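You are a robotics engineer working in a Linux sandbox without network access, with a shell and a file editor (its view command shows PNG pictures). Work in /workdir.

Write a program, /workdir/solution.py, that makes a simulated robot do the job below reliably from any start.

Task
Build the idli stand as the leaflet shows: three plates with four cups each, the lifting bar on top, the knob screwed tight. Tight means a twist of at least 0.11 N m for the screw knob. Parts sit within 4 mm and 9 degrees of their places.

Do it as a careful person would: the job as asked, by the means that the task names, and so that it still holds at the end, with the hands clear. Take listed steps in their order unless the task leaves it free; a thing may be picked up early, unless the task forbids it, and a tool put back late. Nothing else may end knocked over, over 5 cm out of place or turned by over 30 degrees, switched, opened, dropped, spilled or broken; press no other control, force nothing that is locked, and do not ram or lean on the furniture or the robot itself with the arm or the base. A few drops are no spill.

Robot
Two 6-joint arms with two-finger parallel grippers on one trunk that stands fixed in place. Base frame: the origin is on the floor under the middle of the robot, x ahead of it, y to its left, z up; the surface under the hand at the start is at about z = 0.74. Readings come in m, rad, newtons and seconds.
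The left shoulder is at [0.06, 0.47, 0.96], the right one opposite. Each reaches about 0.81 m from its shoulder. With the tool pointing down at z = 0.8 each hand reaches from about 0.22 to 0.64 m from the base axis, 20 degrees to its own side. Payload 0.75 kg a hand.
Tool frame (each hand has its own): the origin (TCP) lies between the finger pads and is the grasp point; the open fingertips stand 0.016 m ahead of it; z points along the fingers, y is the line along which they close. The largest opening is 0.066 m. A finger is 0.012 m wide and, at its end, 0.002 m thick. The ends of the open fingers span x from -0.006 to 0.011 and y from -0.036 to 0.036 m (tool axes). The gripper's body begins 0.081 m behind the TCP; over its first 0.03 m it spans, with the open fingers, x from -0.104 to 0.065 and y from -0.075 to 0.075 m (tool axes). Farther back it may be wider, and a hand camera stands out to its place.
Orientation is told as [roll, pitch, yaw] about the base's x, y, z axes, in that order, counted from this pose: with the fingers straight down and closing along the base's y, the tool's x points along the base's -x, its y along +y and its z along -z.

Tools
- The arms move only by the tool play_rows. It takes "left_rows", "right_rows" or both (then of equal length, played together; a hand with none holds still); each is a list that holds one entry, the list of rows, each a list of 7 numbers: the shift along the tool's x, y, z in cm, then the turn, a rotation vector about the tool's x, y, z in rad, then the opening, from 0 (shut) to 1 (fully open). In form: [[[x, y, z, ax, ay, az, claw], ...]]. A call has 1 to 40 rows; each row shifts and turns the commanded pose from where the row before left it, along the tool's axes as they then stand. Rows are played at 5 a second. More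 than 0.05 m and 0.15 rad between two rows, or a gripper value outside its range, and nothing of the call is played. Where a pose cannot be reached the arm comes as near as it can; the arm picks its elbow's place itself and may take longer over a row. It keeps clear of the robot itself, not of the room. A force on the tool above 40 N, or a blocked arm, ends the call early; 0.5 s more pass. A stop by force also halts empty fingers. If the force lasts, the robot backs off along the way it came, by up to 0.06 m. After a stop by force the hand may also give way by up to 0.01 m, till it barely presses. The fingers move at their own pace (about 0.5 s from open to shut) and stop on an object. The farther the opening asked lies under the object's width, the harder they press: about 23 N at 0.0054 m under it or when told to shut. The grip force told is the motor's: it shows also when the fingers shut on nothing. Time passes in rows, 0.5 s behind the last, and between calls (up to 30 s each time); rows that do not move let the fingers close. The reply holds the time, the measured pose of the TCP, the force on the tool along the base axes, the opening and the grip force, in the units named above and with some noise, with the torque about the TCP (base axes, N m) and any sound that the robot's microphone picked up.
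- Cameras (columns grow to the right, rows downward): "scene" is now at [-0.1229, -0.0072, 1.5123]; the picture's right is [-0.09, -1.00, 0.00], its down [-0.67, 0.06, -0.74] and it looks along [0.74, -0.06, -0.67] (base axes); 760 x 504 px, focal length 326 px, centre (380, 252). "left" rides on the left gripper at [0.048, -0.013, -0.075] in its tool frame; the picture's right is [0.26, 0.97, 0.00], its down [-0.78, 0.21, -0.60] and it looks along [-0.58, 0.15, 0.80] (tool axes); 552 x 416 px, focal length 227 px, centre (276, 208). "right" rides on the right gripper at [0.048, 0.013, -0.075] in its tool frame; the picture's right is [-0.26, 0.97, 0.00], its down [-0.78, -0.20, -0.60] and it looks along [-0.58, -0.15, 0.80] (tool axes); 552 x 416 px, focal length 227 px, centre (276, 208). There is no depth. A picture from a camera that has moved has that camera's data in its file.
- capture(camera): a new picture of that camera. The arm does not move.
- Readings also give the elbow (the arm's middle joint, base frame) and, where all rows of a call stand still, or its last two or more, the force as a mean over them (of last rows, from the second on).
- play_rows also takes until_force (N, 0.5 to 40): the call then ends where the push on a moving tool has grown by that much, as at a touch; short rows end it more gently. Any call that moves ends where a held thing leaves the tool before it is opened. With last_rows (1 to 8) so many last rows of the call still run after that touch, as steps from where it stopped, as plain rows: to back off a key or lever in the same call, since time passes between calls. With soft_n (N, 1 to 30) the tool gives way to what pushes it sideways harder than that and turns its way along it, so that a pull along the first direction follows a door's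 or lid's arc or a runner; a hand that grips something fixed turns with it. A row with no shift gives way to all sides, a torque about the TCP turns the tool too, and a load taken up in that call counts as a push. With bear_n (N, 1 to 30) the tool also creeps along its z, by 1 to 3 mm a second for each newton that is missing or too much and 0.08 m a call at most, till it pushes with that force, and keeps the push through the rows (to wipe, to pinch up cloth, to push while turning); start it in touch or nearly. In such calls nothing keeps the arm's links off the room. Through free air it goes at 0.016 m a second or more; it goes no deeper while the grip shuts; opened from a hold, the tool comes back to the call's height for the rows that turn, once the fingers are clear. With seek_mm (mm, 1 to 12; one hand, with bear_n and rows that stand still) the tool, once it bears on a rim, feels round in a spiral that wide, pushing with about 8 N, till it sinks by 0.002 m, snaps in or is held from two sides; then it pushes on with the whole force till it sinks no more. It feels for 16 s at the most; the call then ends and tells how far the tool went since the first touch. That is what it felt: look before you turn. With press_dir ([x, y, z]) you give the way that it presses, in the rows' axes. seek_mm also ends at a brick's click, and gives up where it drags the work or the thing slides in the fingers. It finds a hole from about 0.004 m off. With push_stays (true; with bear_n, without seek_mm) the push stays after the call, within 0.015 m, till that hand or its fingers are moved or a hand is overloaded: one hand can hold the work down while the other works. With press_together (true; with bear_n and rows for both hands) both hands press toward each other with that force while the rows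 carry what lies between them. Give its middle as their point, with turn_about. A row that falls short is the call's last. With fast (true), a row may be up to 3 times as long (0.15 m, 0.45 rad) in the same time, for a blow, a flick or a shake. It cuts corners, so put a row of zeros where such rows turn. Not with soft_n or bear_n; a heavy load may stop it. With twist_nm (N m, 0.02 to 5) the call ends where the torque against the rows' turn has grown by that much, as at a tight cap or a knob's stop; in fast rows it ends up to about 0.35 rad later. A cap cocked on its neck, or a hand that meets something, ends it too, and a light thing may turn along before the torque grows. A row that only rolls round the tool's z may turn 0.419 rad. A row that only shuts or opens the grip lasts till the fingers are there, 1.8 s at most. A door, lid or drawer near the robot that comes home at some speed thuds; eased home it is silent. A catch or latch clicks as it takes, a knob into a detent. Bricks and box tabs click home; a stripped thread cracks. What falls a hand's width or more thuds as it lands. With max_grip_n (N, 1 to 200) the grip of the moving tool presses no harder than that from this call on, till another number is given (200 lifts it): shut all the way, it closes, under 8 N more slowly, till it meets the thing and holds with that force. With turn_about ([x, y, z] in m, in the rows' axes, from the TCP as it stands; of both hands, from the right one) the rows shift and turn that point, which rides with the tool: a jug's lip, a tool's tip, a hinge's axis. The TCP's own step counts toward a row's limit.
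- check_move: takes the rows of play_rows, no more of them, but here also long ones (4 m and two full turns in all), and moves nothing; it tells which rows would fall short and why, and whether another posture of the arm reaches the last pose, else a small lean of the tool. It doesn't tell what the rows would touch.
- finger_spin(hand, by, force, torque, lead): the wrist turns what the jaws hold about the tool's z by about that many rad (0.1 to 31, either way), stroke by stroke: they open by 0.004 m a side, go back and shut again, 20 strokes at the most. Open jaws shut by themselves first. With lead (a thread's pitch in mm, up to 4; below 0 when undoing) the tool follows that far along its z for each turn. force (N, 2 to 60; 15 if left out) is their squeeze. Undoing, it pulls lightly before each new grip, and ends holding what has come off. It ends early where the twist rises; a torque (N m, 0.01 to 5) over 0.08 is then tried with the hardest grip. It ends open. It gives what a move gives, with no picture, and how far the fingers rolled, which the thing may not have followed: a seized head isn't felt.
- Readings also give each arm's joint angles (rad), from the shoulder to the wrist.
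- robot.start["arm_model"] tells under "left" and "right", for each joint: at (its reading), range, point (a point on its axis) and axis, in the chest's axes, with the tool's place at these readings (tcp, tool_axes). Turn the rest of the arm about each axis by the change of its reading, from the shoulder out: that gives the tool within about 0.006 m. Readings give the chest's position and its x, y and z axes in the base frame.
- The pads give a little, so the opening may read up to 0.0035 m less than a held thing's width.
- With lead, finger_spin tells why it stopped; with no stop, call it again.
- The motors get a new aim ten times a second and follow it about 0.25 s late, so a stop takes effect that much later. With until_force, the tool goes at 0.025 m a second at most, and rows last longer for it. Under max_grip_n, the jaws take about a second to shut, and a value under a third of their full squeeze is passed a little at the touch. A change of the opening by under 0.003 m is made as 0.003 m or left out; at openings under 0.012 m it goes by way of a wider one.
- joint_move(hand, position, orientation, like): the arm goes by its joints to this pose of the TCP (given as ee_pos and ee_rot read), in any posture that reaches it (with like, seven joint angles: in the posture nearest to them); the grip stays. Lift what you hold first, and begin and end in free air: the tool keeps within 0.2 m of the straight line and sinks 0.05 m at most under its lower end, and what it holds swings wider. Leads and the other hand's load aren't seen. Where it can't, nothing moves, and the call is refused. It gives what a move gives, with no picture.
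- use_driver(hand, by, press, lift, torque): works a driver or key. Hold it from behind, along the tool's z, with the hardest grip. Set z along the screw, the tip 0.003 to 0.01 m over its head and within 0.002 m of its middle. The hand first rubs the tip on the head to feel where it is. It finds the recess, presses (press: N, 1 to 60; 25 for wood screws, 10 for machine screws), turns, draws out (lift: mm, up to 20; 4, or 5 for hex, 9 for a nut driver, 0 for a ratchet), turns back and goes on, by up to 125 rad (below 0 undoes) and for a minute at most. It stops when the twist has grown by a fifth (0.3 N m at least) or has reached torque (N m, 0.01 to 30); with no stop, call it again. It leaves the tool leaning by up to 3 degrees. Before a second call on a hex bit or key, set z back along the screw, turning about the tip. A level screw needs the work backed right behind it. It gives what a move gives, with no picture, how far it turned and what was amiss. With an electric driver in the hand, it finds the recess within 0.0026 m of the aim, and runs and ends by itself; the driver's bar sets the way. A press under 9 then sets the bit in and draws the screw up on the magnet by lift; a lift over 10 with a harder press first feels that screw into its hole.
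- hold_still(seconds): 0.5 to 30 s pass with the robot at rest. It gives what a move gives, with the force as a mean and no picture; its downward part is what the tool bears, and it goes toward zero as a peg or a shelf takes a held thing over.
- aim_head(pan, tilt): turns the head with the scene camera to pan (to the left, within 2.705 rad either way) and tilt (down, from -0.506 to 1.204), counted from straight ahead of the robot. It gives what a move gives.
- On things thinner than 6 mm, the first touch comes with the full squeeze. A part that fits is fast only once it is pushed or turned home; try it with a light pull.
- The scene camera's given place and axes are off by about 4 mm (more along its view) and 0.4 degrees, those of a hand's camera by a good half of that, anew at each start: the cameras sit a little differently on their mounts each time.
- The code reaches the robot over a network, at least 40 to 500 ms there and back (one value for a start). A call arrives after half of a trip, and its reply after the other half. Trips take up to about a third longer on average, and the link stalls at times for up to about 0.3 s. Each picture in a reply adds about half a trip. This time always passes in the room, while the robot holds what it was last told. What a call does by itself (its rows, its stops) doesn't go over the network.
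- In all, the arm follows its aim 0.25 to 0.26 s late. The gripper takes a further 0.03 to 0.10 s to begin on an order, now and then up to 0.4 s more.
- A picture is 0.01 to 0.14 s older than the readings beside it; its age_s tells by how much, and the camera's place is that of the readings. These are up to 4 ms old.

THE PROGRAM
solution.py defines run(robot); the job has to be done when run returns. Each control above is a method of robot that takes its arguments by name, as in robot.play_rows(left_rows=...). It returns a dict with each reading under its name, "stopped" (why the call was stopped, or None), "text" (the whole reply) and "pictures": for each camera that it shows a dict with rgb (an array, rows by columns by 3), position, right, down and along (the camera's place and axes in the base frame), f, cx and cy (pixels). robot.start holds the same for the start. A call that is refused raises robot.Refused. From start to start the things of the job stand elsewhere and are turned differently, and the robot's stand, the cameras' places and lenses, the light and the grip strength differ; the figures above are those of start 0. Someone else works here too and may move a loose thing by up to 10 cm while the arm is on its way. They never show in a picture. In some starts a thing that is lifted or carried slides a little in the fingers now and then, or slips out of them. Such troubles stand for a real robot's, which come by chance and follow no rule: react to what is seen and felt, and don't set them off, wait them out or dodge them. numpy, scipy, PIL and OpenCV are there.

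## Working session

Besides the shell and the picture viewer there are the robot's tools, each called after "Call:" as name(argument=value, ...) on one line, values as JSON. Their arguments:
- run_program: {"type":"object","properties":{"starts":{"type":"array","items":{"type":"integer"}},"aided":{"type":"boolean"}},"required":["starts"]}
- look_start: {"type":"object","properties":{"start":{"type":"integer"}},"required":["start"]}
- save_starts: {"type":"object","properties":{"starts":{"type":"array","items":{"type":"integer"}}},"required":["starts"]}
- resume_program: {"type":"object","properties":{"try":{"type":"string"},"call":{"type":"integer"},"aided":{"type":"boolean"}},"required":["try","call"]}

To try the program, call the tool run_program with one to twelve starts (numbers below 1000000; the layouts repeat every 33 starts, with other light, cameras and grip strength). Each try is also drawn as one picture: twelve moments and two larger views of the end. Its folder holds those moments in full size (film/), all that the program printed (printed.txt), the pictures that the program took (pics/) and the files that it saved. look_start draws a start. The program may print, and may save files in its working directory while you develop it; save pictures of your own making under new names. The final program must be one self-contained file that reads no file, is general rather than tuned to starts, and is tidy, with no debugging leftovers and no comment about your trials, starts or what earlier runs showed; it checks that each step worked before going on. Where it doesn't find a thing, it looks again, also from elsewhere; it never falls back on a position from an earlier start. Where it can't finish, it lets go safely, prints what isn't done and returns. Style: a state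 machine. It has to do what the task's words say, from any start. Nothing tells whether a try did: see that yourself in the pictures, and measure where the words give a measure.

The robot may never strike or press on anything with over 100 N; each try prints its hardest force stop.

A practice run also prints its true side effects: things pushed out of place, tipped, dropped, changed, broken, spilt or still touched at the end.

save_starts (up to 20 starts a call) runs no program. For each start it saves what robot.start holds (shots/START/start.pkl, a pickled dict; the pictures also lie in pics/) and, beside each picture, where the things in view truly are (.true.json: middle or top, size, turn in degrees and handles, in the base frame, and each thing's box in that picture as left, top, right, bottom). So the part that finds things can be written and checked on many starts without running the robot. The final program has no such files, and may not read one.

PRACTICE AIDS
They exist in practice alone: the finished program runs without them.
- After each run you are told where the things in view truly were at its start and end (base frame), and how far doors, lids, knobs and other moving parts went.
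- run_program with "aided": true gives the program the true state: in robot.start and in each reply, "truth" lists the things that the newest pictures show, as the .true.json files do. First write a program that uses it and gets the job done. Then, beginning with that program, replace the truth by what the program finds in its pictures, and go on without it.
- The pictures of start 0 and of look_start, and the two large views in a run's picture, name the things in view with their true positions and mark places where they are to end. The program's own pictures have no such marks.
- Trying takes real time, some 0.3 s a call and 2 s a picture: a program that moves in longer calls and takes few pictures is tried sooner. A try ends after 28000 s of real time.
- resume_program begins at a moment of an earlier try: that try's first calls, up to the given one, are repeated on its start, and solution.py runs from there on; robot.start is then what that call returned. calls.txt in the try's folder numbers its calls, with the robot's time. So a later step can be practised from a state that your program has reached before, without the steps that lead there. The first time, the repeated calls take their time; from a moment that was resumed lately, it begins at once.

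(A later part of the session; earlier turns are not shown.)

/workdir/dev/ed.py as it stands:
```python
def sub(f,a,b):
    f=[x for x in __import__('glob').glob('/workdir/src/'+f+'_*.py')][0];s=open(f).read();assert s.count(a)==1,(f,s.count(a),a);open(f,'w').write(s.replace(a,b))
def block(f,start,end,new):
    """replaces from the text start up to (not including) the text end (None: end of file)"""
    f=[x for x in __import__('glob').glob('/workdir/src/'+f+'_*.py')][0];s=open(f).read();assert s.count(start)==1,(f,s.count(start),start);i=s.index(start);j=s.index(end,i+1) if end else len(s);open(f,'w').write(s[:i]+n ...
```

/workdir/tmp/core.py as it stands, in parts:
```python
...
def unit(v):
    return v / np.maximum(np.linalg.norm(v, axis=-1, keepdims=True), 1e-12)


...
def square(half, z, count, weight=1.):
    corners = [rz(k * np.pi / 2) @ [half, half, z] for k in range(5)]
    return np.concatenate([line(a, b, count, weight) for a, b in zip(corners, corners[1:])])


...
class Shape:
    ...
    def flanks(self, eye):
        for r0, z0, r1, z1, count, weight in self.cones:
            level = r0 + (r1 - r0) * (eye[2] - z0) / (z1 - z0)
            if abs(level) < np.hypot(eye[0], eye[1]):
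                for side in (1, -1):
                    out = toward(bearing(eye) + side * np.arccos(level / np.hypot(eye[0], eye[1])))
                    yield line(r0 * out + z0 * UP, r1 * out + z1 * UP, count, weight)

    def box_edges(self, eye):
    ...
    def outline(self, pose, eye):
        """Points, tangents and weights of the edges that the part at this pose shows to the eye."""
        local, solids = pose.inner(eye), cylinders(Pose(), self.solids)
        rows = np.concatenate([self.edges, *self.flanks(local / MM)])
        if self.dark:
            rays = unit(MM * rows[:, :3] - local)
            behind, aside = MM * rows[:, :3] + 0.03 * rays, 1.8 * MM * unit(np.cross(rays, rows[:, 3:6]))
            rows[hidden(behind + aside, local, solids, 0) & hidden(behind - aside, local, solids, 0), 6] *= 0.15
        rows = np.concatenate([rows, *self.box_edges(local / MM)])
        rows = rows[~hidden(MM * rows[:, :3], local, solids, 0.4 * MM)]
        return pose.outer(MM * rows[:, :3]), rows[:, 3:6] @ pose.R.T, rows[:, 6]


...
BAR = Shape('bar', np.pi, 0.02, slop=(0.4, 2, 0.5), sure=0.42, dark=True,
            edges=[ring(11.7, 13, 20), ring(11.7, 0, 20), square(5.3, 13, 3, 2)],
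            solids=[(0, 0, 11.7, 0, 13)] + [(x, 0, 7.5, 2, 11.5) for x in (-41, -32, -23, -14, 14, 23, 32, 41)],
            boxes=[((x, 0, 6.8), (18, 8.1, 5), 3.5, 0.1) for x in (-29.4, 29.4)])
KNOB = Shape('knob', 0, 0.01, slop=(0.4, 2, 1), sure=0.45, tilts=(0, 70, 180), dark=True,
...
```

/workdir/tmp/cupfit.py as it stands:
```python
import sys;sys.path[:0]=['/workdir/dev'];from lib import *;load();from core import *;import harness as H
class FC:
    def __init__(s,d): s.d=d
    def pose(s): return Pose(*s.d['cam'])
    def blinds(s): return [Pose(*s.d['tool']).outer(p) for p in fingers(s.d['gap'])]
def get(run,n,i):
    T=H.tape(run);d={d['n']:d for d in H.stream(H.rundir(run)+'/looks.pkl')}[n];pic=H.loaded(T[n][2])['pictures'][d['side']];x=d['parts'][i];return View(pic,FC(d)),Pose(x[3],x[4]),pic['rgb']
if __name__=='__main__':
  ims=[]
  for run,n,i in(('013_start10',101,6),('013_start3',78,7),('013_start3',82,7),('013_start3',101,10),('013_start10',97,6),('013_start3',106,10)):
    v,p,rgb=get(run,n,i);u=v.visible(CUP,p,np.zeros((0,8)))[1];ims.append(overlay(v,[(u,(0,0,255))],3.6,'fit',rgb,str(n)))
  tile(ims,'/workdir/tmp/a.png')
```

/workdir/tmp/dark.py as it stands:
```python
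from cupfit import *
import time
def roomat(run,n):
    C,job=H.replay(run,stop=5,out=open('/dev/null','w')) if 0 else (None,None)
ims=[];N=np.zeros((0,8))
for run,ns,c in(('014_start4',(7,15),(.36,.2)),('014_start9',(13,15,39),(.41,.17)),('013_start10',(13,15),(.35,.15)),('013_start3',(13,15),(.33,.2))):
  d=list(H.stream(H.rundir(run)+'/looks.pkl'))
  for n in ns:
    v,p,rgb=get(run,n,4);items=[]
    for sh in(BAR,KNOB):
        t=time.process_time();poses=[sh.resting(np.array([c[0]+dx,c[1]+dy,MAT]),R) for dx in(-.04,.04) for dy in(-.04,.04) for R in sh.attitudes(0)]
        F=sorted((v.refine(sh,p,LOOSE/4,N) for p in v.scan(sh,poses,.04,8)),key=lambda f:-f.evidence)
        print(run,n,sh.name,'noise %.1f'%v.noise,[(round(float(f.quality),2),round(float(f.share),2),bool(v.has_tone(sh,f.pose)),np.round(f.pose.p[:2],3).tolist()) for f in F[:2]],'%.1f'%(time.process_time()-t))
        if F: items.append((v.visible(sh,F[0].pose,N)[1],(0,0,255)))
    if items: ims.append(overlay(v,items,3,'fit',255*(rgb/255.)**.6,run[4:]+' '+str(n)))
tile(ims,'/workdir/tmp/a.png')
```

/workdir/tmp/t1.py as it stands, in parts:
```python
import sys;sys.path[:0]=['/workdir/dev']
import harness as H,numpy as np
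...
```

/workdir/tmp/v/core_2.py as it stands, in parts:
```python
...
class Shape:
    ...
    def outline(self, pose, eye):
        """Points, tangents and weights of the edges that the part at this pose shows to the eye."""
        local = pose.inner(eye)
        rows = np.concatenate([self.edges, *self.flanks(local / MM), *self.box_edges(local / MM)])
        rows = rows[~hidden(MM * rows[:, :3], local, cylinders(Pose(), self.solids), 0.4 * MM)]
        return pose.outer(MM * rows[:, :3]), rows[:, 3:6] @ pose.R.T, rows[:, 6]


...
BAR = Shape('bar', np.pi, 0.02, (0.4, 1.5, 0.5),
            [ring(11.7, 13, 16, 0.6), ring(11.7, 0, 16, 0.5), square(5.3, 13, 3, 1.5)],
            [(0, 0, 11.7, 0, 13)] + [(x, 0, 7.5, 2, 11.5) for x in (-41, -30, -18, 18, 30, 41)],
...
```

Call:
resume_program(try="015_start9", call=319, aided=true)

```text
start 9: the program ran to its end; ended at 871 s after 42 calls; force stops 0; side effects: none; picture: runs/016_start9/film.png
truly, at the start (base frame, m): idli stand middle [0.521, -0.046, 0.841], turned 86.0 degrees; idli plate middle [0.637, 0.381, 0.774], turned 160.0 degrees; idli cup middle [0.447, -0.321, 0.765], turned -39.0 degrees; idli cup middle [0.302, -0.193, 0.761], turned -99.0 degrees; idli cup middle [0.367, -0.362, 0.765], turned -90.0 degrees; idli cup middle [0.449, -0.216, 0.765], turned 132.0 degrees; idli plate middle [0.581, 0.147, 0.774], turned -79.0 degrees; idli cup middle [0.339, -0.446, 0.756], turned -44.0 degrees; idli cup middle [0.523, -0.446, 0.756], turned -180.0 degrees; idli cup middle [0.555, -0.195, 0.765], turned 175.0 degrees; idli cup middle [0.534, -0.287, 0.765], turned -105.0 degrees; idli plate middle [0.409, 0.319, 0.774], turned -68.0 degrees; idli cup middle [0.303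, -0.29, 0.761], turned -14.0 degrees; idli cup middle [0.635, -0.199, 0.765], turned -11.0 degrees; idli cup middle [0.607, -0.28, 0.765], turned -90.0 degrees; idli cup middle [0.671, -0.445, 0.756], turned 100.0 degrees
truly, at the end (base frame, m): idli stand middle [0.383, -0.061, 0.841], turned 26.0 degrees; idli plate middle [0.383, -0.061, 0.891], turned 115.0 degrees; idli cup middle [0.447, -0.321, 0.765], turned -39.0 degrees; idli cup middle [0.302, -0.193, 0.761], turned -99.0 degrees; idli cup middle [0.367, -0.362, 0.765], turned -90.0 degrees; idli cup middle [0.449, -0.216, 0.765], turned 132.0 degrees; idli plate middle [0.383, -0.061, 0.791], turned -148.0 degrees; idli cup middle [0.339, -0.446, 0.756], turned -44.0 degrees; idli cup middle [0.523, -0.446, 0.756], turned -180.0 degrees; idli cup middle [0.555, -0.195, 0.765], turned 175.0 degrees; idli cup middle [0.534, -0.287, 0.765], turned -105.0 degrees; idli plate middle [0.383, -0.061, 0.841], turned -155.0 degrees; idli cup middle [0.303, -0.29, 0.761], turned -14.0 degrees; idli cup middle [0.635, -0.199, 0.765], turned -11.0 degrees; idli cup middle [0.607, -0.28, 0.765], turned -90.0 degrees; idli cup middle [0.671, -0.445, 0.756], turned 100.0 degrees
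seated 5 tight False troubles 0
```

```bash
cd /workdir && grep -v "      move\|   look" runs/016_start9/log.txt | cut -c1-170
```

```text
 321    806 knob [  0.014  -0.024 187.965] bar [  0.   0. 176.] stand [ 0.384 -0.052  0.74 ] -38.988212313909266
 327    816 knob [ -0.057  -0.022 187.83 ] bar [ -0.002  -0.16  176.006] stand [ 0.384 -0.052  0.74 ] -38.43582805650217
 329    818 knob [  0.033   0.11  187.581] bar [ -0.115  -0.421 176.443] stand [ 0.384 -0.052  0.74 ] -38.561862111249745
 331    821 knob [  0.013   0.03  187.735] bar [ -0.085  -0.451 176.352] stand [ 0.384 -0.051  0.74 ] -38.20434232949886
 334    827 grip q5 -1.584 cmd -1.585 T [0.08, -0.07, 0.05] F [4.1, 4.3, 0.5] gap 0.0315 z 0.2154 None [(31.0, [0.385, -0.056, 0.841])]
 335    830 roll q5 -0.790 cmd -0.785 T [-0.12, 0.02, -0.02] F [5.9, 6.2, -0.1] gap 0.0315 z 0.2152 None [(31.0, [0.385, -0.056, 0.841])]
 336    833 roll q5 0.016 cmd 0.015 T [0.06, -0.05, 0.02] F [1.1, 1.0, -1.5] gap 0.0315 z 0.2152 None [(31.0, [0.385, -0.057, 0.841])]
 337    835 roll q5 0.808 cmd 0.815 T [0.05, -0.14, 0.05] F [-4.3, -6.4, -6.5] gap 0.0315 z 0.2156 None [(28.0, [0.384, -0.06, 0.841])]
 338    838 roll q5 1.612 cmd 1.615 T [-0.07, 0.12, 0.01] F [4.3, 4.6, -1.6] gap 0.0313 z 0.2155 None [(27.0, [0.383, -0.059, 0.841])]
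 341    842 knob [  0.007   0.079 187.307] bar [ -0.009  -0.471 176.337] stand [ 0.383 -0.054  0.74 ] -43.03551295893023
 343    847 grip q5 -1.596 cmd -1.599 T [0.02, -0.03, 0.01] F [2.4, 3.5, 0.0] gap 0.0311 z 0.2160 None [(27.0, [0.383, -0.06, 0.841])]
 344    850 roll q5 -0.992 cmd -0.992 T [0.09, -0.01, -0.12] F [-0.8, -0.5, 0.3] gap 0.0311 z 0.2162 stopped in row 8 (right hand): the torque grew by the amount asked; t
 344    850 t joints allow a turn about the tool's z of: [4.014, -1.92]
chest position: [0.0, 0.0001, 0.9601]
chest axes: [[1.0, 0.0, 0.0], [0.0, 1.0, 0.0], [0.0, 0.0, 1.0]]
head pan, tilt: [0.0, 0.85]
stopped in row 8 (right hand): the torque grew by the amount asked; the commanded pose is now the measured one
 345    852 hold q5 -0.995 cmd -0.992 T [0.04, 0.1, -0.06] F [-1.1, -0.3, -0.1] gap 0.031 z 0.2162 None [(26.0, [0.383, -0.061, 0.841])]
 346    853 more q5 -0.995 cmd -0.980 T [-0.19, 0.17, 0.03] F [4.1, 3.7, 6.0] gap 0.031 z 0.2161 None [(26.0, [0.383, -0.061, 0.841])]
 347    854 more q5 -0.989 cmd -0.968 T [-0.12, 0.16, 0.14] F [3.4, 3.4, 4.5] gap 0.031 z 0.2162 None [(26.0, [0.383, -0.061, 0.841])]
 348    854 more q5 -0.984 cmd -0.956 T [-0.14, 0.21, 0.15] F [2.7, 3.7, 5.7] gap 0.031 z 0.2161 None [(26.0, [0.383, -0.061, 0.841])]
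 349    855 more q5 -0.969 cmd -0.944 T [-0.16, 0.18, 0.19] F [3.5, 2.8, 5.0] gap 0.031 z 0.2161 None [(26.0, [0.383, -0.061, 0.841])]
 350    856 more q5 -0.956 cmd -0.932 T [-0.16, 0.12, 0.19] F [2.8, 3.3, 5.9] gap 0.031 z 0.2161 None [(26.0, [0.383, -0.061, 0.841])]
 351    857 more q5 -0.951 cmd -0.920 T [-0.12, 0.13, 0.17] F [2.8, 1.9, 3.0] gap 0.031 z 0.2161 None [(26.0, [0.383, -0.061, 0.841])]
 352    858 more q5 -0.936 cmd -0.908 T [-0.13, 0.14, 0.19] F [4.6, 5.6, 7.3] gap 0.031 z 0.2161 None [(26.0, [0.383, -0.061, 0.841])]
 353    859 more q5 -0.924 cmd -0.896 T [0.14, -0.01, 0.21] F [0.7, -0.3, 0.3] gap 0.031 z 0.2161 None [(26.0, [0.383, -0.061, 0.841])]
 354    860 more q5 -0.914 cmd -0.884 T [-0.02, -0.13, 0.17] F [-0.7, -0.6, -0.6] gap 0.0311 z 0.2161 None [(26.0, [0.383, -0.061, 0.841])]
 355    861 more q5 -0.904 cmd -0.872 T [0.14, -0.01, 0.2] F [-1.9, -2.8, -0.3] gap 0.0311 z 0.2161 None [(26.0, [0.383, -0.061, 0.841])]
 356    862 open q5 -0.886 cmd -0.872 T [0.12, -0.08, 0.03] F [-1.1, -1.5, -1.0] gap 0.05 z 0.2162 None [(26.0, [0.383, -0.061, 0.841])]
 357    862 knob [ -0.08   -0.068 187.89 ] bar [  0.112  -0.431 175.981] stand [ 0.383 -0.056  0.74 ] -44.605484970274915
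 359    865 end q5 -0.894 cmd -0.886 T [-0.06, 0.08, -0.01] F [4.8, 7.2, 1.2] gap 0.05 z 0.2476 None [(26.0, [0.383, -0.061, 0.841])]
 361    871 finish -> None cpu 0.1 
```

```bash
cd /workdir
cat > tmp/e.py <<'EOF'
import sys;sys.path[:0]=['/workdir/dev']
from ed import *
sub('b',"rows = np.concatenate([self.edges, *self.flanks(local / MM)])","rows = np.concatenate([self.edges, *self.flanks(local / MM), *self.box_edges(local / MM)])")
sub('b',"        rows = np.concatenate([rows, *self.box_edges(local / MM)])\n","")
sub('b',"1.8 * MM * unit(","2.2 * MM * unit(")
sub('b',"(18, 8.1, 5), 3.5, 0.1)","(18, 8.1, 5), 3, 0.3)")
sub('b',"square(5.3, 13, 3, 2)","square(5.3, 13, 3, 1.5)")
EOF
python tmp/e.py; (cd tmp; sed -i 's/(0,0,255)))$/(0,0,255)))/; s/items.append((v.visible(sh,F\[0\].pose,N)\[1\],(0,0,255)))/z=v.visible(sh,F[0].pose,N);items.append((z[1][z[3]>.4],(0,0,255)))/' dark.py; python dark.py | grep -v " 13 " | cut -c1-150)
```

```text
014_start4 7 bar noise 2.0 [(0.55, 0.7, True, [0.388, 0.207]), (0.43, 0.68, True, [0.39, 0.208])] 0.6
014_start4 7 knob noise 2.0 [(0.58, 1.0, True, [0.347, 0.232]), (0.26, 0.37, True, [0.395, 0.192])] 0.1
014_start4 15 bar noise 2.0 [(0.54, 1.0, True, [0.388, 0.206]), (0.54, 1.0, True, [0.388, 0.206])] 0.6
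014_start4 15 knob noise 2.0 [(0.5, 1.0, True, [0.345, 0.232]), (0.35, 1.0, True, [0.342, 0.225])] 0.1
014_start9 15 bar noise 1.0 [(0.63, 1.0, True, [0.452, 0.151]), (0.51, 1.0, True, [0.453, 0.151])] 0.5
014_start9 15 knob noise 1.0 [(0.56, 1.0, True, [0.374, 0.181]), (0.4, 1.0, True, [0.375, 0.173])] 0.1
014_start9 39 bar noise 1.1 [(0.75, 1.0, True, [0.45, 0.152]), (0.36, 1.0, True, [0.453, 0.152])] 0.4
014_start9 39 knob noise 1.1 [(0.14, 1.0, True, [0.443, 0.126]), (0.13, 1.0, True, [0.455, 0.183])] 0.0
013_start10 15 bar noise 1.5 [(0.51, 1.0, True, [0.316, 0.164]), (0.32, 1.0, True, [0.315, 0.164])] 0.5
013_start10 15 knob noise 1.5 [(0.66, 1.0, True, [0.434, 0.154]), (0.3, 1.0, True, [0.43, 0.148])] 0.1
013_start3 15 bar noise 0.8 [(0.62, 1.0, True, [0.39, 0.211]), (0.54, 1.0, True, [0.39, 0.211])] 0.5
013_start3 15 knob noise 0.8 [(0.54, 1.0, True, [0.317, 0.247]), (0.11, 1.0, True, [0.375, 0.179])] 0.0
```

View /workdir/tmp/a.png

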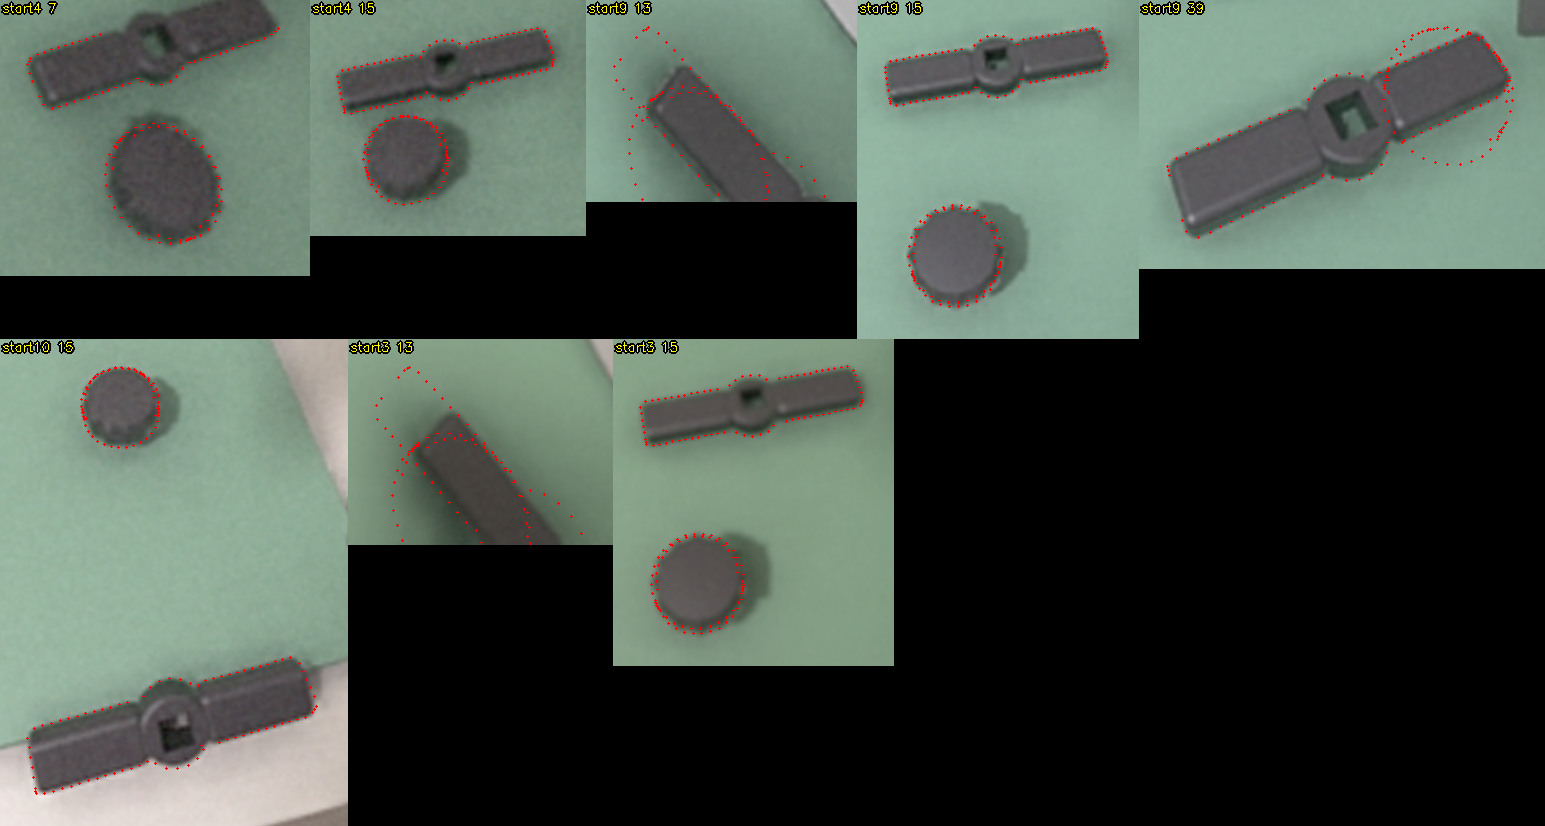

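```bash
cd /workdir && wc -l src/*.py dev/*.py
```

```text
   186 src/a_base.py
   140 src/b_shapes.py
   191 src/c_vision.py
   164 src/d_estimate.py
   135 src/e_room.py
   309 src/f_arm.py
   175 src/g_plan.py
   357 src/h_job.py
     5 dev/ed.py
    33 dev/ex.py
    78 dev/fit0.py
   118 dev/harness.py
    38 dev/kin.py
    29 dev/lib.py
    14 dev/mont.py
    13 dev/plot.py
    30 dev/rec.py
    13 dev/show.py
     6 dev/stub.py
    14 dev/zoom.py
  2048 total
```

```bash
cd /workdir && cat src/h_job.py
```

```text
# ---------------------------------------------------------------- the job

TABLE_AREA = {STAND: ((0.25, -0.2), (0.7, 0.15)), PLATE: ((0.22, -0.05), (0.78, 0.58)), BAR: ((0.22, -0.05), (0.72, 0.55)),
              KNOB: ((0.22, -0.05), (0.72, 0.55)), CUP: ((0.2, -0.58), (0.82, 0.06))}
OVERVIEWS = {'left': ((-0.03, 0, 0, 5), (0.1, -0.08, -35, 20), (0.1, 0.12, 40, 20), (-0.06, 0.05, 60, 5), (-0.14, -0.08, 20, 0)),
             'right': ((0, 0, 0, 10), (-0.11, -0.1, -40, 0), (-0.1, 0.08, 30, 5), (0.17, 0.1, -10, 25), (0.14, -0.12, 35, 20))}


class Job:
    """The state machine.  Each state is a method that returns the next state, or None at the end."""

    def __init__(self, robot):
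        self.robot, self.room = robot, Room()
        self.left, self.right = Arm(robot, 'left', self.room), Arm(robot, 'right', self.room)
        self.seats, self.stand = leaflet(self.room), self.room.stand
        self.arm, self.plan, self.head, self.lookouts = self.left, None, None, None
        self.troubles, self.slides, self.tight = 0, 0, False

    def run(self):
        state = self.begin
        while state:
            try:
                state = state()
            except (Trouble, self.robot.Refused) as trouble:
                print(f'{state.__name__}: {trouble}')
                self.troubles += 1
                state = None if state == self.finish else self.recover if self.troubles < 12 else self.finish

    # ------------------------------------------------------------ looking

    def use(self, arm):
        """Makes room for this arm by parking the other."""
        if arm is not self.arm:
            self.arm.park()
        self.arm = arm
        return arm

    def scene(self, tilt=0.85):
        self.arm.park()
        self.robot.aim_head(pan=0., tilt=tilt)
        picture = self.robot.capture(camera='scene')['pictures']['scene']
        self.head = self.head or Camera(self.room.estimate, Pose(), np.eye(6))
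        self.head.reset(picture_pose(picture), spread(5, 5, 7, 0.45, 0.45, 0.45))
        return View(picture, self.head)

    def look(self):
        """Takes a picture with the working arm and checks all parts in it; tells which were seen."""
        view, seen, gone = self.arm.picture(), set(), []
        distances = {part: np.linalg.norm(part.middle() - view.pose.p) for part in self.room.parts if part.known}
        for part in sorted(distances, key=lambda part: distances[part] / part.shape.radius):
            found = self.room.check(view, part) if distances[part] < 0.42 else None
            if found:
                seen.add(part)
            elif found is False and not part.carrier and distances[part] < 0.3 and self.room.in_full_view(view, part):
                gone.append(part)
        for part in gone:
            part.known = False
        for part in gone:
            self.room.discover(view, part.shape, part.pose().p - 0.13, part.pose().p + 0.13, part.shape.tilts)
        self.view = view
        return seen

    def look_at(self, arm, point, distance, ways=((0, 10), (35, 20), (-35, 20), (30, 35), (-30, 35), (30, 50), (-30, 50))):
        """Looks at a point from the first free one of the ways (turn and lean, degrees); None if none is free."""
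        for swing, lean in ways:
            R = tool_axes(bearing(point - arm.chain.shoulder) + swing * DEG, lean * DEG)
            pose = arm.viewpoint(point, R, distance)
            q = arm.posture(pose, 0.04)
            if q is not None and arm.room_at(q, self.room.solids(), arm.gap) > 0.025:
                self.use(arm).travel(pose)
                return self.look()
        return None

    def nearer_arm(self, point):
        return self.left if point[1] > self.stand.pose().p[1] else self.right

    def discover_around(self, point, half=0.18, anywhere=True):
        for shape, (low, high) in TABLE_AREA.items():
            low, high = ((0.2, -0.6), (0.85, 0.6)) if anywhere else (low, high)
            self.room.discover(self.view, shape, np.maximum(point[:2] - half, low), np.minimum(point[:2] + half, high),
                               shape.tilts if anywhere else shape.tilts[:2])

    def overviews(self):
        for arm, mat in zip((self.left, self.right), self.room.mats):
            for dx, dy, swing, lean in OVERVIEWS[arm.side]:
                yield arm, np.r_[mat.mean(0) + [dx, dy], MAT], ((swing, lean), (swing / 2, lean + 12), (0, 0))

    # ------------------------------------------------------------ states: finding things

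    def begin(self):
        """Takes both hands out of the scene camera's way."""
        self.robot.play_rows(left_rows=[[[1, 0, -3, 0, 0, 0, 1]] * 3])
        for arm in (self.left, self.right):
            arm.jump(arm.chain.solve(arm.home))
        return self.survey

    def survey(self):
        """Finds the mats and the parts, and calibrates both arms on them."""
        scene = self.scene()
        if not self.room.find_mats(scene):
            raise Trouble('the mats are not to be seen')
        for shape, (low, high) in TABLE_AREA.items():
            self.room.discover(scene, shape, low, high, (0,))
        for arm, point, ways in self.overviews():
            if self.look_at(arm, point, 0.27, ways) is not None:
                self.discover_around(point, 0.22, anywhere=False)
        scene.pose = self.head.pose()
        self.room.find_mats(scene)
        return self.choose

    def search(self):
        """Has a closer look at a doubtful part, or looks from one more place for the missing ones."""
        for part in self.room.parts:
            if part.known and not part.proven:
                point = part.middle()
                seen = self.look_at(self.nearer_arm(point), point, 0.28 if part is self.stand else 0.2)
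                if not part.proven:
                    part.known = False
                    if seen is not None:
                        self.room.discover(self.view, part.shape, point - 0.04, point + 0.04, part.shape.tilts)
                    part.proven = part.known
                return self.choose
        next(self.lookouts, None)
        return self.choose

    def tour(self):
        """Looks for the missing parts, one picture at a time: where they were, from above, then all over."""
        for part in self.room.parts:
            if not part.known and part.pose().p.any():
                point = self.room.surface(part.pose().p)
                if self.look_at(self.nearer_arm(point), point, 0.27) is not None:
                    self.discover_around(point)
                yield
        scene = self.scene()
        for part in self.room.parts:
            if part.known:
                self.room.check(scene, part)
        for shape in TABLE_AREA:
            self.room.discover(scene, shape, (0.2, -0.58), (0.82, 0.58), shape.tilts)
        yield
        side = -1 if any(not part.known for part in self.room.parts if part.shape is CUP) else 1
        for y, dx in product((0.25, 0.42, 0.08, -0.08, -0.25, -0.42), (0.03, 0.18, 0.33)):
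            point = np.array([self.room.front + dx, side * y, MAT])
            if self.look_at(self.nearer_arm(point), point, 0.27) is not None:
                self.discover_around(point)
            yield
        raise Trouble('not found: ' + ', '.join(part.shape.name for part in self.room.parts if not part.known))

    # ------------------------------------------------------------ states: planning

    def choose(self):
        """Decides on the next step."""
        if not all(part.known and part.proven for part in self.room.parts):
            self.lookouts = self.lookouts or self.tour()
            return self.search
        self.lookouts = None
        empty = [seat for seat in self.seats if not seat.part]
        if not empty:
            return self.inspect if self.tight else self.tighten
        if len(empty) == len(self.seats) and self.slides < 4 and not self.stand_is_handy():
            self.plan = self.plan_slide()
        else:
            due = [seat for seat in empty if seat.step == empty[0].step]
            self.plan = self.plan_part(max(due, key=lambda seat: np.linalg.norm(seat.pose().p - self.right.chain.shoulder)))
        return self.fetch

    def stand_is_handy(self):
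        pose = self.stand.pose()
        away = (pose.p - self.right.chain.shoulder)[:2]
        return 0.46 < np.linalg.norm(away) < 0.566 and abs(wrap(pose.yaw - bearing(away), np.pi / 2)) < 14 * DEG

    def plan_slide(self):
        for spot in work_spots(self.room, self.right.chain.shoulder)[:30:3]:
            plans = [plan for plan in (slide_plan(arm, self.stand, spot) for arm in (self.right, self.left)) if plan]
            if plans:
                return max(plans, key=lambda plan: plan.worth)
        raise Trouble('the stand cannot be brought within reach')

    def plan_part(self, seat):
        """Plans to bring a part to the seat, or else to a place from which that can be done."""
        arm, grip = self.right if seat.shape is CUP else self.left, GRIPS[seat.shape]
        parts = sorted(self.room.loose(seat.shape), key=lambda part: np.linalg.norm(part.pose().p - self.stand.pose().p))
        goals = [seat.carrier().pose() @ goal for goal in seat.goals()]
        plans = []
        for part in parts:
            plans += filter(None, [best_plan(arm, part, grip.holds, goals, seat.rise, seat)])
            if plans and max(plan.worth for plan in plans) > 2.5:
                break
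        if plans:
            return max(plans, key=lambda plan: plan.worth)
        for tilt in seat.shape.tilts[:2]:
            for part in parts:
                for helper in (arm, self.left if arm is self.right else self.right):
                    for spot in free_spots(self.room, part, arm.chain.shoulder, 0.42)[:12:4]:
                        goals = [seat.shape.resting(spot, rz(k * np.pi / 6) @ ry(way * DEG)) for k in range(12) for way in {tilt, -tilt}]
                        plan = best_plan(helper, part, grip.holds + grip.odd_holds, goals, lift_of(seat.shape))
                        if plan:
                            return plan
        raise Trouble(f'no way to bring a {seat.shape.name} to its place')

    # ------------------------------------------------------------ states: handling

    def fetch(self):
        """Goes to the part, looks at it again and closes the fingers on it."""
        plan, grip = self.plan, GRIPS[self.plan.part.shape]
        arm, part = self.use(plan.arm), plan.part
        arm.opening, before, within = grip.wide, part.pose(), part.pose().inverse() @ plan.tool
        arm.travel(backed(plan.tool))
        if part not in self.look() or np.linalg.norm(part.pose().p - before.p) > 0.008:
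            part.proven = False
            return self.choose
        tool = part.pose() @ within
        arm.move([tool + (backed(tool).p - tool.p) * 0.4, tool], 0.008)
        arm.settle(tool, 2 * MM)
        arm.grip(0, max_grip_n=grip.force)
        if abs(arm.gap - grip.width) > 0.005:
            part.proven = False
            raise Trouble(f'the fingers have closed to {arm.gap / MM:.0f} mm on the {part.shape.name}')
        if part is self.stand:
            return self.slide
        pose = tool @ plan.hold.inverse()
        arm.take(part, pose + -arm.pose().inner(pose.outer(grip.point))[1] * arm.pose().R[:, 1])
        arm.move([arm.pose() + lift_of(part.shape) * UP])
        return self.carry

    def slide(self):
        """Draws the stand over the table to its work spot."""
        arm, plan = self.arm, self.plan
        self.slides += 1
        tool = plan.goals[0] + 0.003 * UP
        arm.move([tool], 0.008, free=False)
        arm.move([tool + (tool.p - arm.pose().p) * [0.7, 0.7, 0]], 0.004, pressing=True)
        pose = arm.pose() @ plan.hold.inverse()
        self.stand.reset(Pose([*pose.p[:2], TABLE], rz(pose.yaw)), spread(4, 4, 0.1, 0.03, 0.03, 4))
        arm.grip(GRIPS[STAND].narrow)
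        arm.move([backed(arm.pose())])
        self.stand.proven = self.stand in self.look()
        for arm in (self.right, self.left):
            for swing in (35, -35):
                self.look_at(arm, self.stand.middle() + 0.02 * UP, 0.18, ((swing, 45), (swing, 35)))
        return self.choose

    def look_at_held(self):
        """Measures how the part lies in the fingers, and all else in the picture."""
        arm = self.arm
        for amount in (1, 4):
            arm.held.loosen(arm.play_in_fingers(amount))
            if arm.holds() and arm.held in self.look():
                return
        raise Trouble(f'the {arm.held.shape.name} is not held as it was')

    def carry(self):
        """Brings the held part over its goal."""
        arm, plan, seat = self.arm, self.plan, self.plan.seat
        self.look_at_held()
        goals = [seat.carrier().pose() @ goal for goal in seat.goals()] if seat else plan.goals
        rise = seat.rise if seat else lift_of(plan.part.shape)
        options = rated(arm, plan.part, [arm.tool_for(goal) for goal in goals], GRIPS[plan.part.shape].narrow, rise, -2 * MM)
        best = [k for _, _, k in sorted(options, key=lambda item: swing(arm.wrist.q, item[1]) - item[0])[:3]]
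        chosen = best[arm.travel(*[arm.tool_for(goals[k] + rise * UP) for k in best])]
        plan.goal = seat.goals()[chosen] if seat else goals[chosen]
        self.look_at_held()
        return self.set_down if not seat else self.thread if seat.shape in (PLATE, BAR) else self.lower

    def goal(self, height=0.):
        """The tool's pose that holds the part at a height over its goal."""
        seat = self.plan.seat
        return self.arm.tool_for((seat.carrier().pose() if seat else Pose()) @ self.plan.goal + height * UP)

    def height(self):
        """How high the held part is over its goal."""
        return self.arm.pose().p[2] - self.goal().p[2]

    def thread(self):
        """Feels a square bore over the post's tip and then over its shoulder."""
        arm, level = self.arm, self.plan.seat.local.p[2]
        tip, shoulder = TIP - level, SHOULDER - level
        for shift in [np.zeros(3)] + [0.003 * toward(k * 2.4) * (1 + k / 8) for k in range(8)]:
            arm.move([self.goal(tip + 0.005) + shift], 0.004)
            arm.settle(self.goal(tip + 0.004) + shift, 0.9 * MM)
            arm.move([self.goal(tip - 0.012) + shift], 0.004, free=False)
            if self.height() < tip - 0.005:
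                break
            arm.move([self.goal(tip + 0.01)], 0.006, free=False)
            self.look_at_held()
        else:
            raise Trouble('the bore does not find the post')
        goal = self.plan.goal
        for twist in (0, 3, -3, -6, 6, 9, 12, -9, -12, -15, 15, 18):
            self.plan.goal = Pose(goal.p, goal.R @ rz(twist * DEG))
            arm.move([self.goal(shoulder - 0.012)], 0.004, pressing=True)
            if self.height() < shoulder - 0.004:
                return self.lower
        raise Trouble('the bore does not pass the shoulder of the post')

    def lower(self):
        """Lowers the part onto its seat and lets go of it."""
        arm, seat = self.arm, self.plan.seat
        if seat.shape in (CUP, KNOB):
            arm.move([self.goal(0.023 if seat.shape is CUP else 0.01)], 0.008)
            arm.settle(self.goal(0.022 if seat.shape is CUP else 0.009), 2 * MM if seat.shape is CUP else 0.8 * MM)
        arm.move([self.goal(-0.001)], 0.007, free=False)
        for depth in (0.005, 0.01):
            if self.height() > 0.003:
                arm.move([self.goal(-depth)], 0.004, pressing=True)
        if self.height() > 0.008:
            raise Trouble(f'the {seat.shape.name} sticks {self.height() / MM:.0f} mm over its seat')
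        self.let_go(seat.carrier())
        return self.verify

    def set_down(self):
        """Puts the part on the table, to take it anew."""
        self.arm.move([self.goal(0.001)], 0.007, free=False)
        self.let_go(None)
        self.plan.part.proven = False
        self.look()
        return self.choose

    def let_go(self, carrier):
        arm = self.arm
        arm.grip(GRIPS[arm.held.shape].narrow)
        arm.drop(carrier)
        if carrier:
            self.stand.loosen(spread(0.5, 0.5, 0, 0, 0, 0.5) if self.plan.part.shape is CUP else spread(2, 2, 0, 0, 0, 2))
        arm.move([backed(arm.pose())], 0.008)

    def verify(self):
        """Checks that the part sits right; one that does not is loose again."""
        seat, part = self.plan.seat, self.plan.part
        seen = part in self.look() or part in (self.look_at(self.arm, part.middle(), 0.17) or ())
        distance, angle = seat.miss(part)
        if seen and (distance < 0.003 and angle < 7 * DEG or seat.shape is KNOB):
            seat.part = part
            return self.choose
        part.reset(part.pose(), LOOSE)
        part.proven = False
        raise Trouble(f'the {part.shape.name} does not sit right')

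    def tighten(self):
        return self.finish

    def inspect(self):
        return self.finish

    # ------------------------------------------------------------ states: endings

    def recover(self):
        return self.finish

    def finish(self):
        self.arm.park()
        return None


def run(robot):
    Job(robot).run()
```

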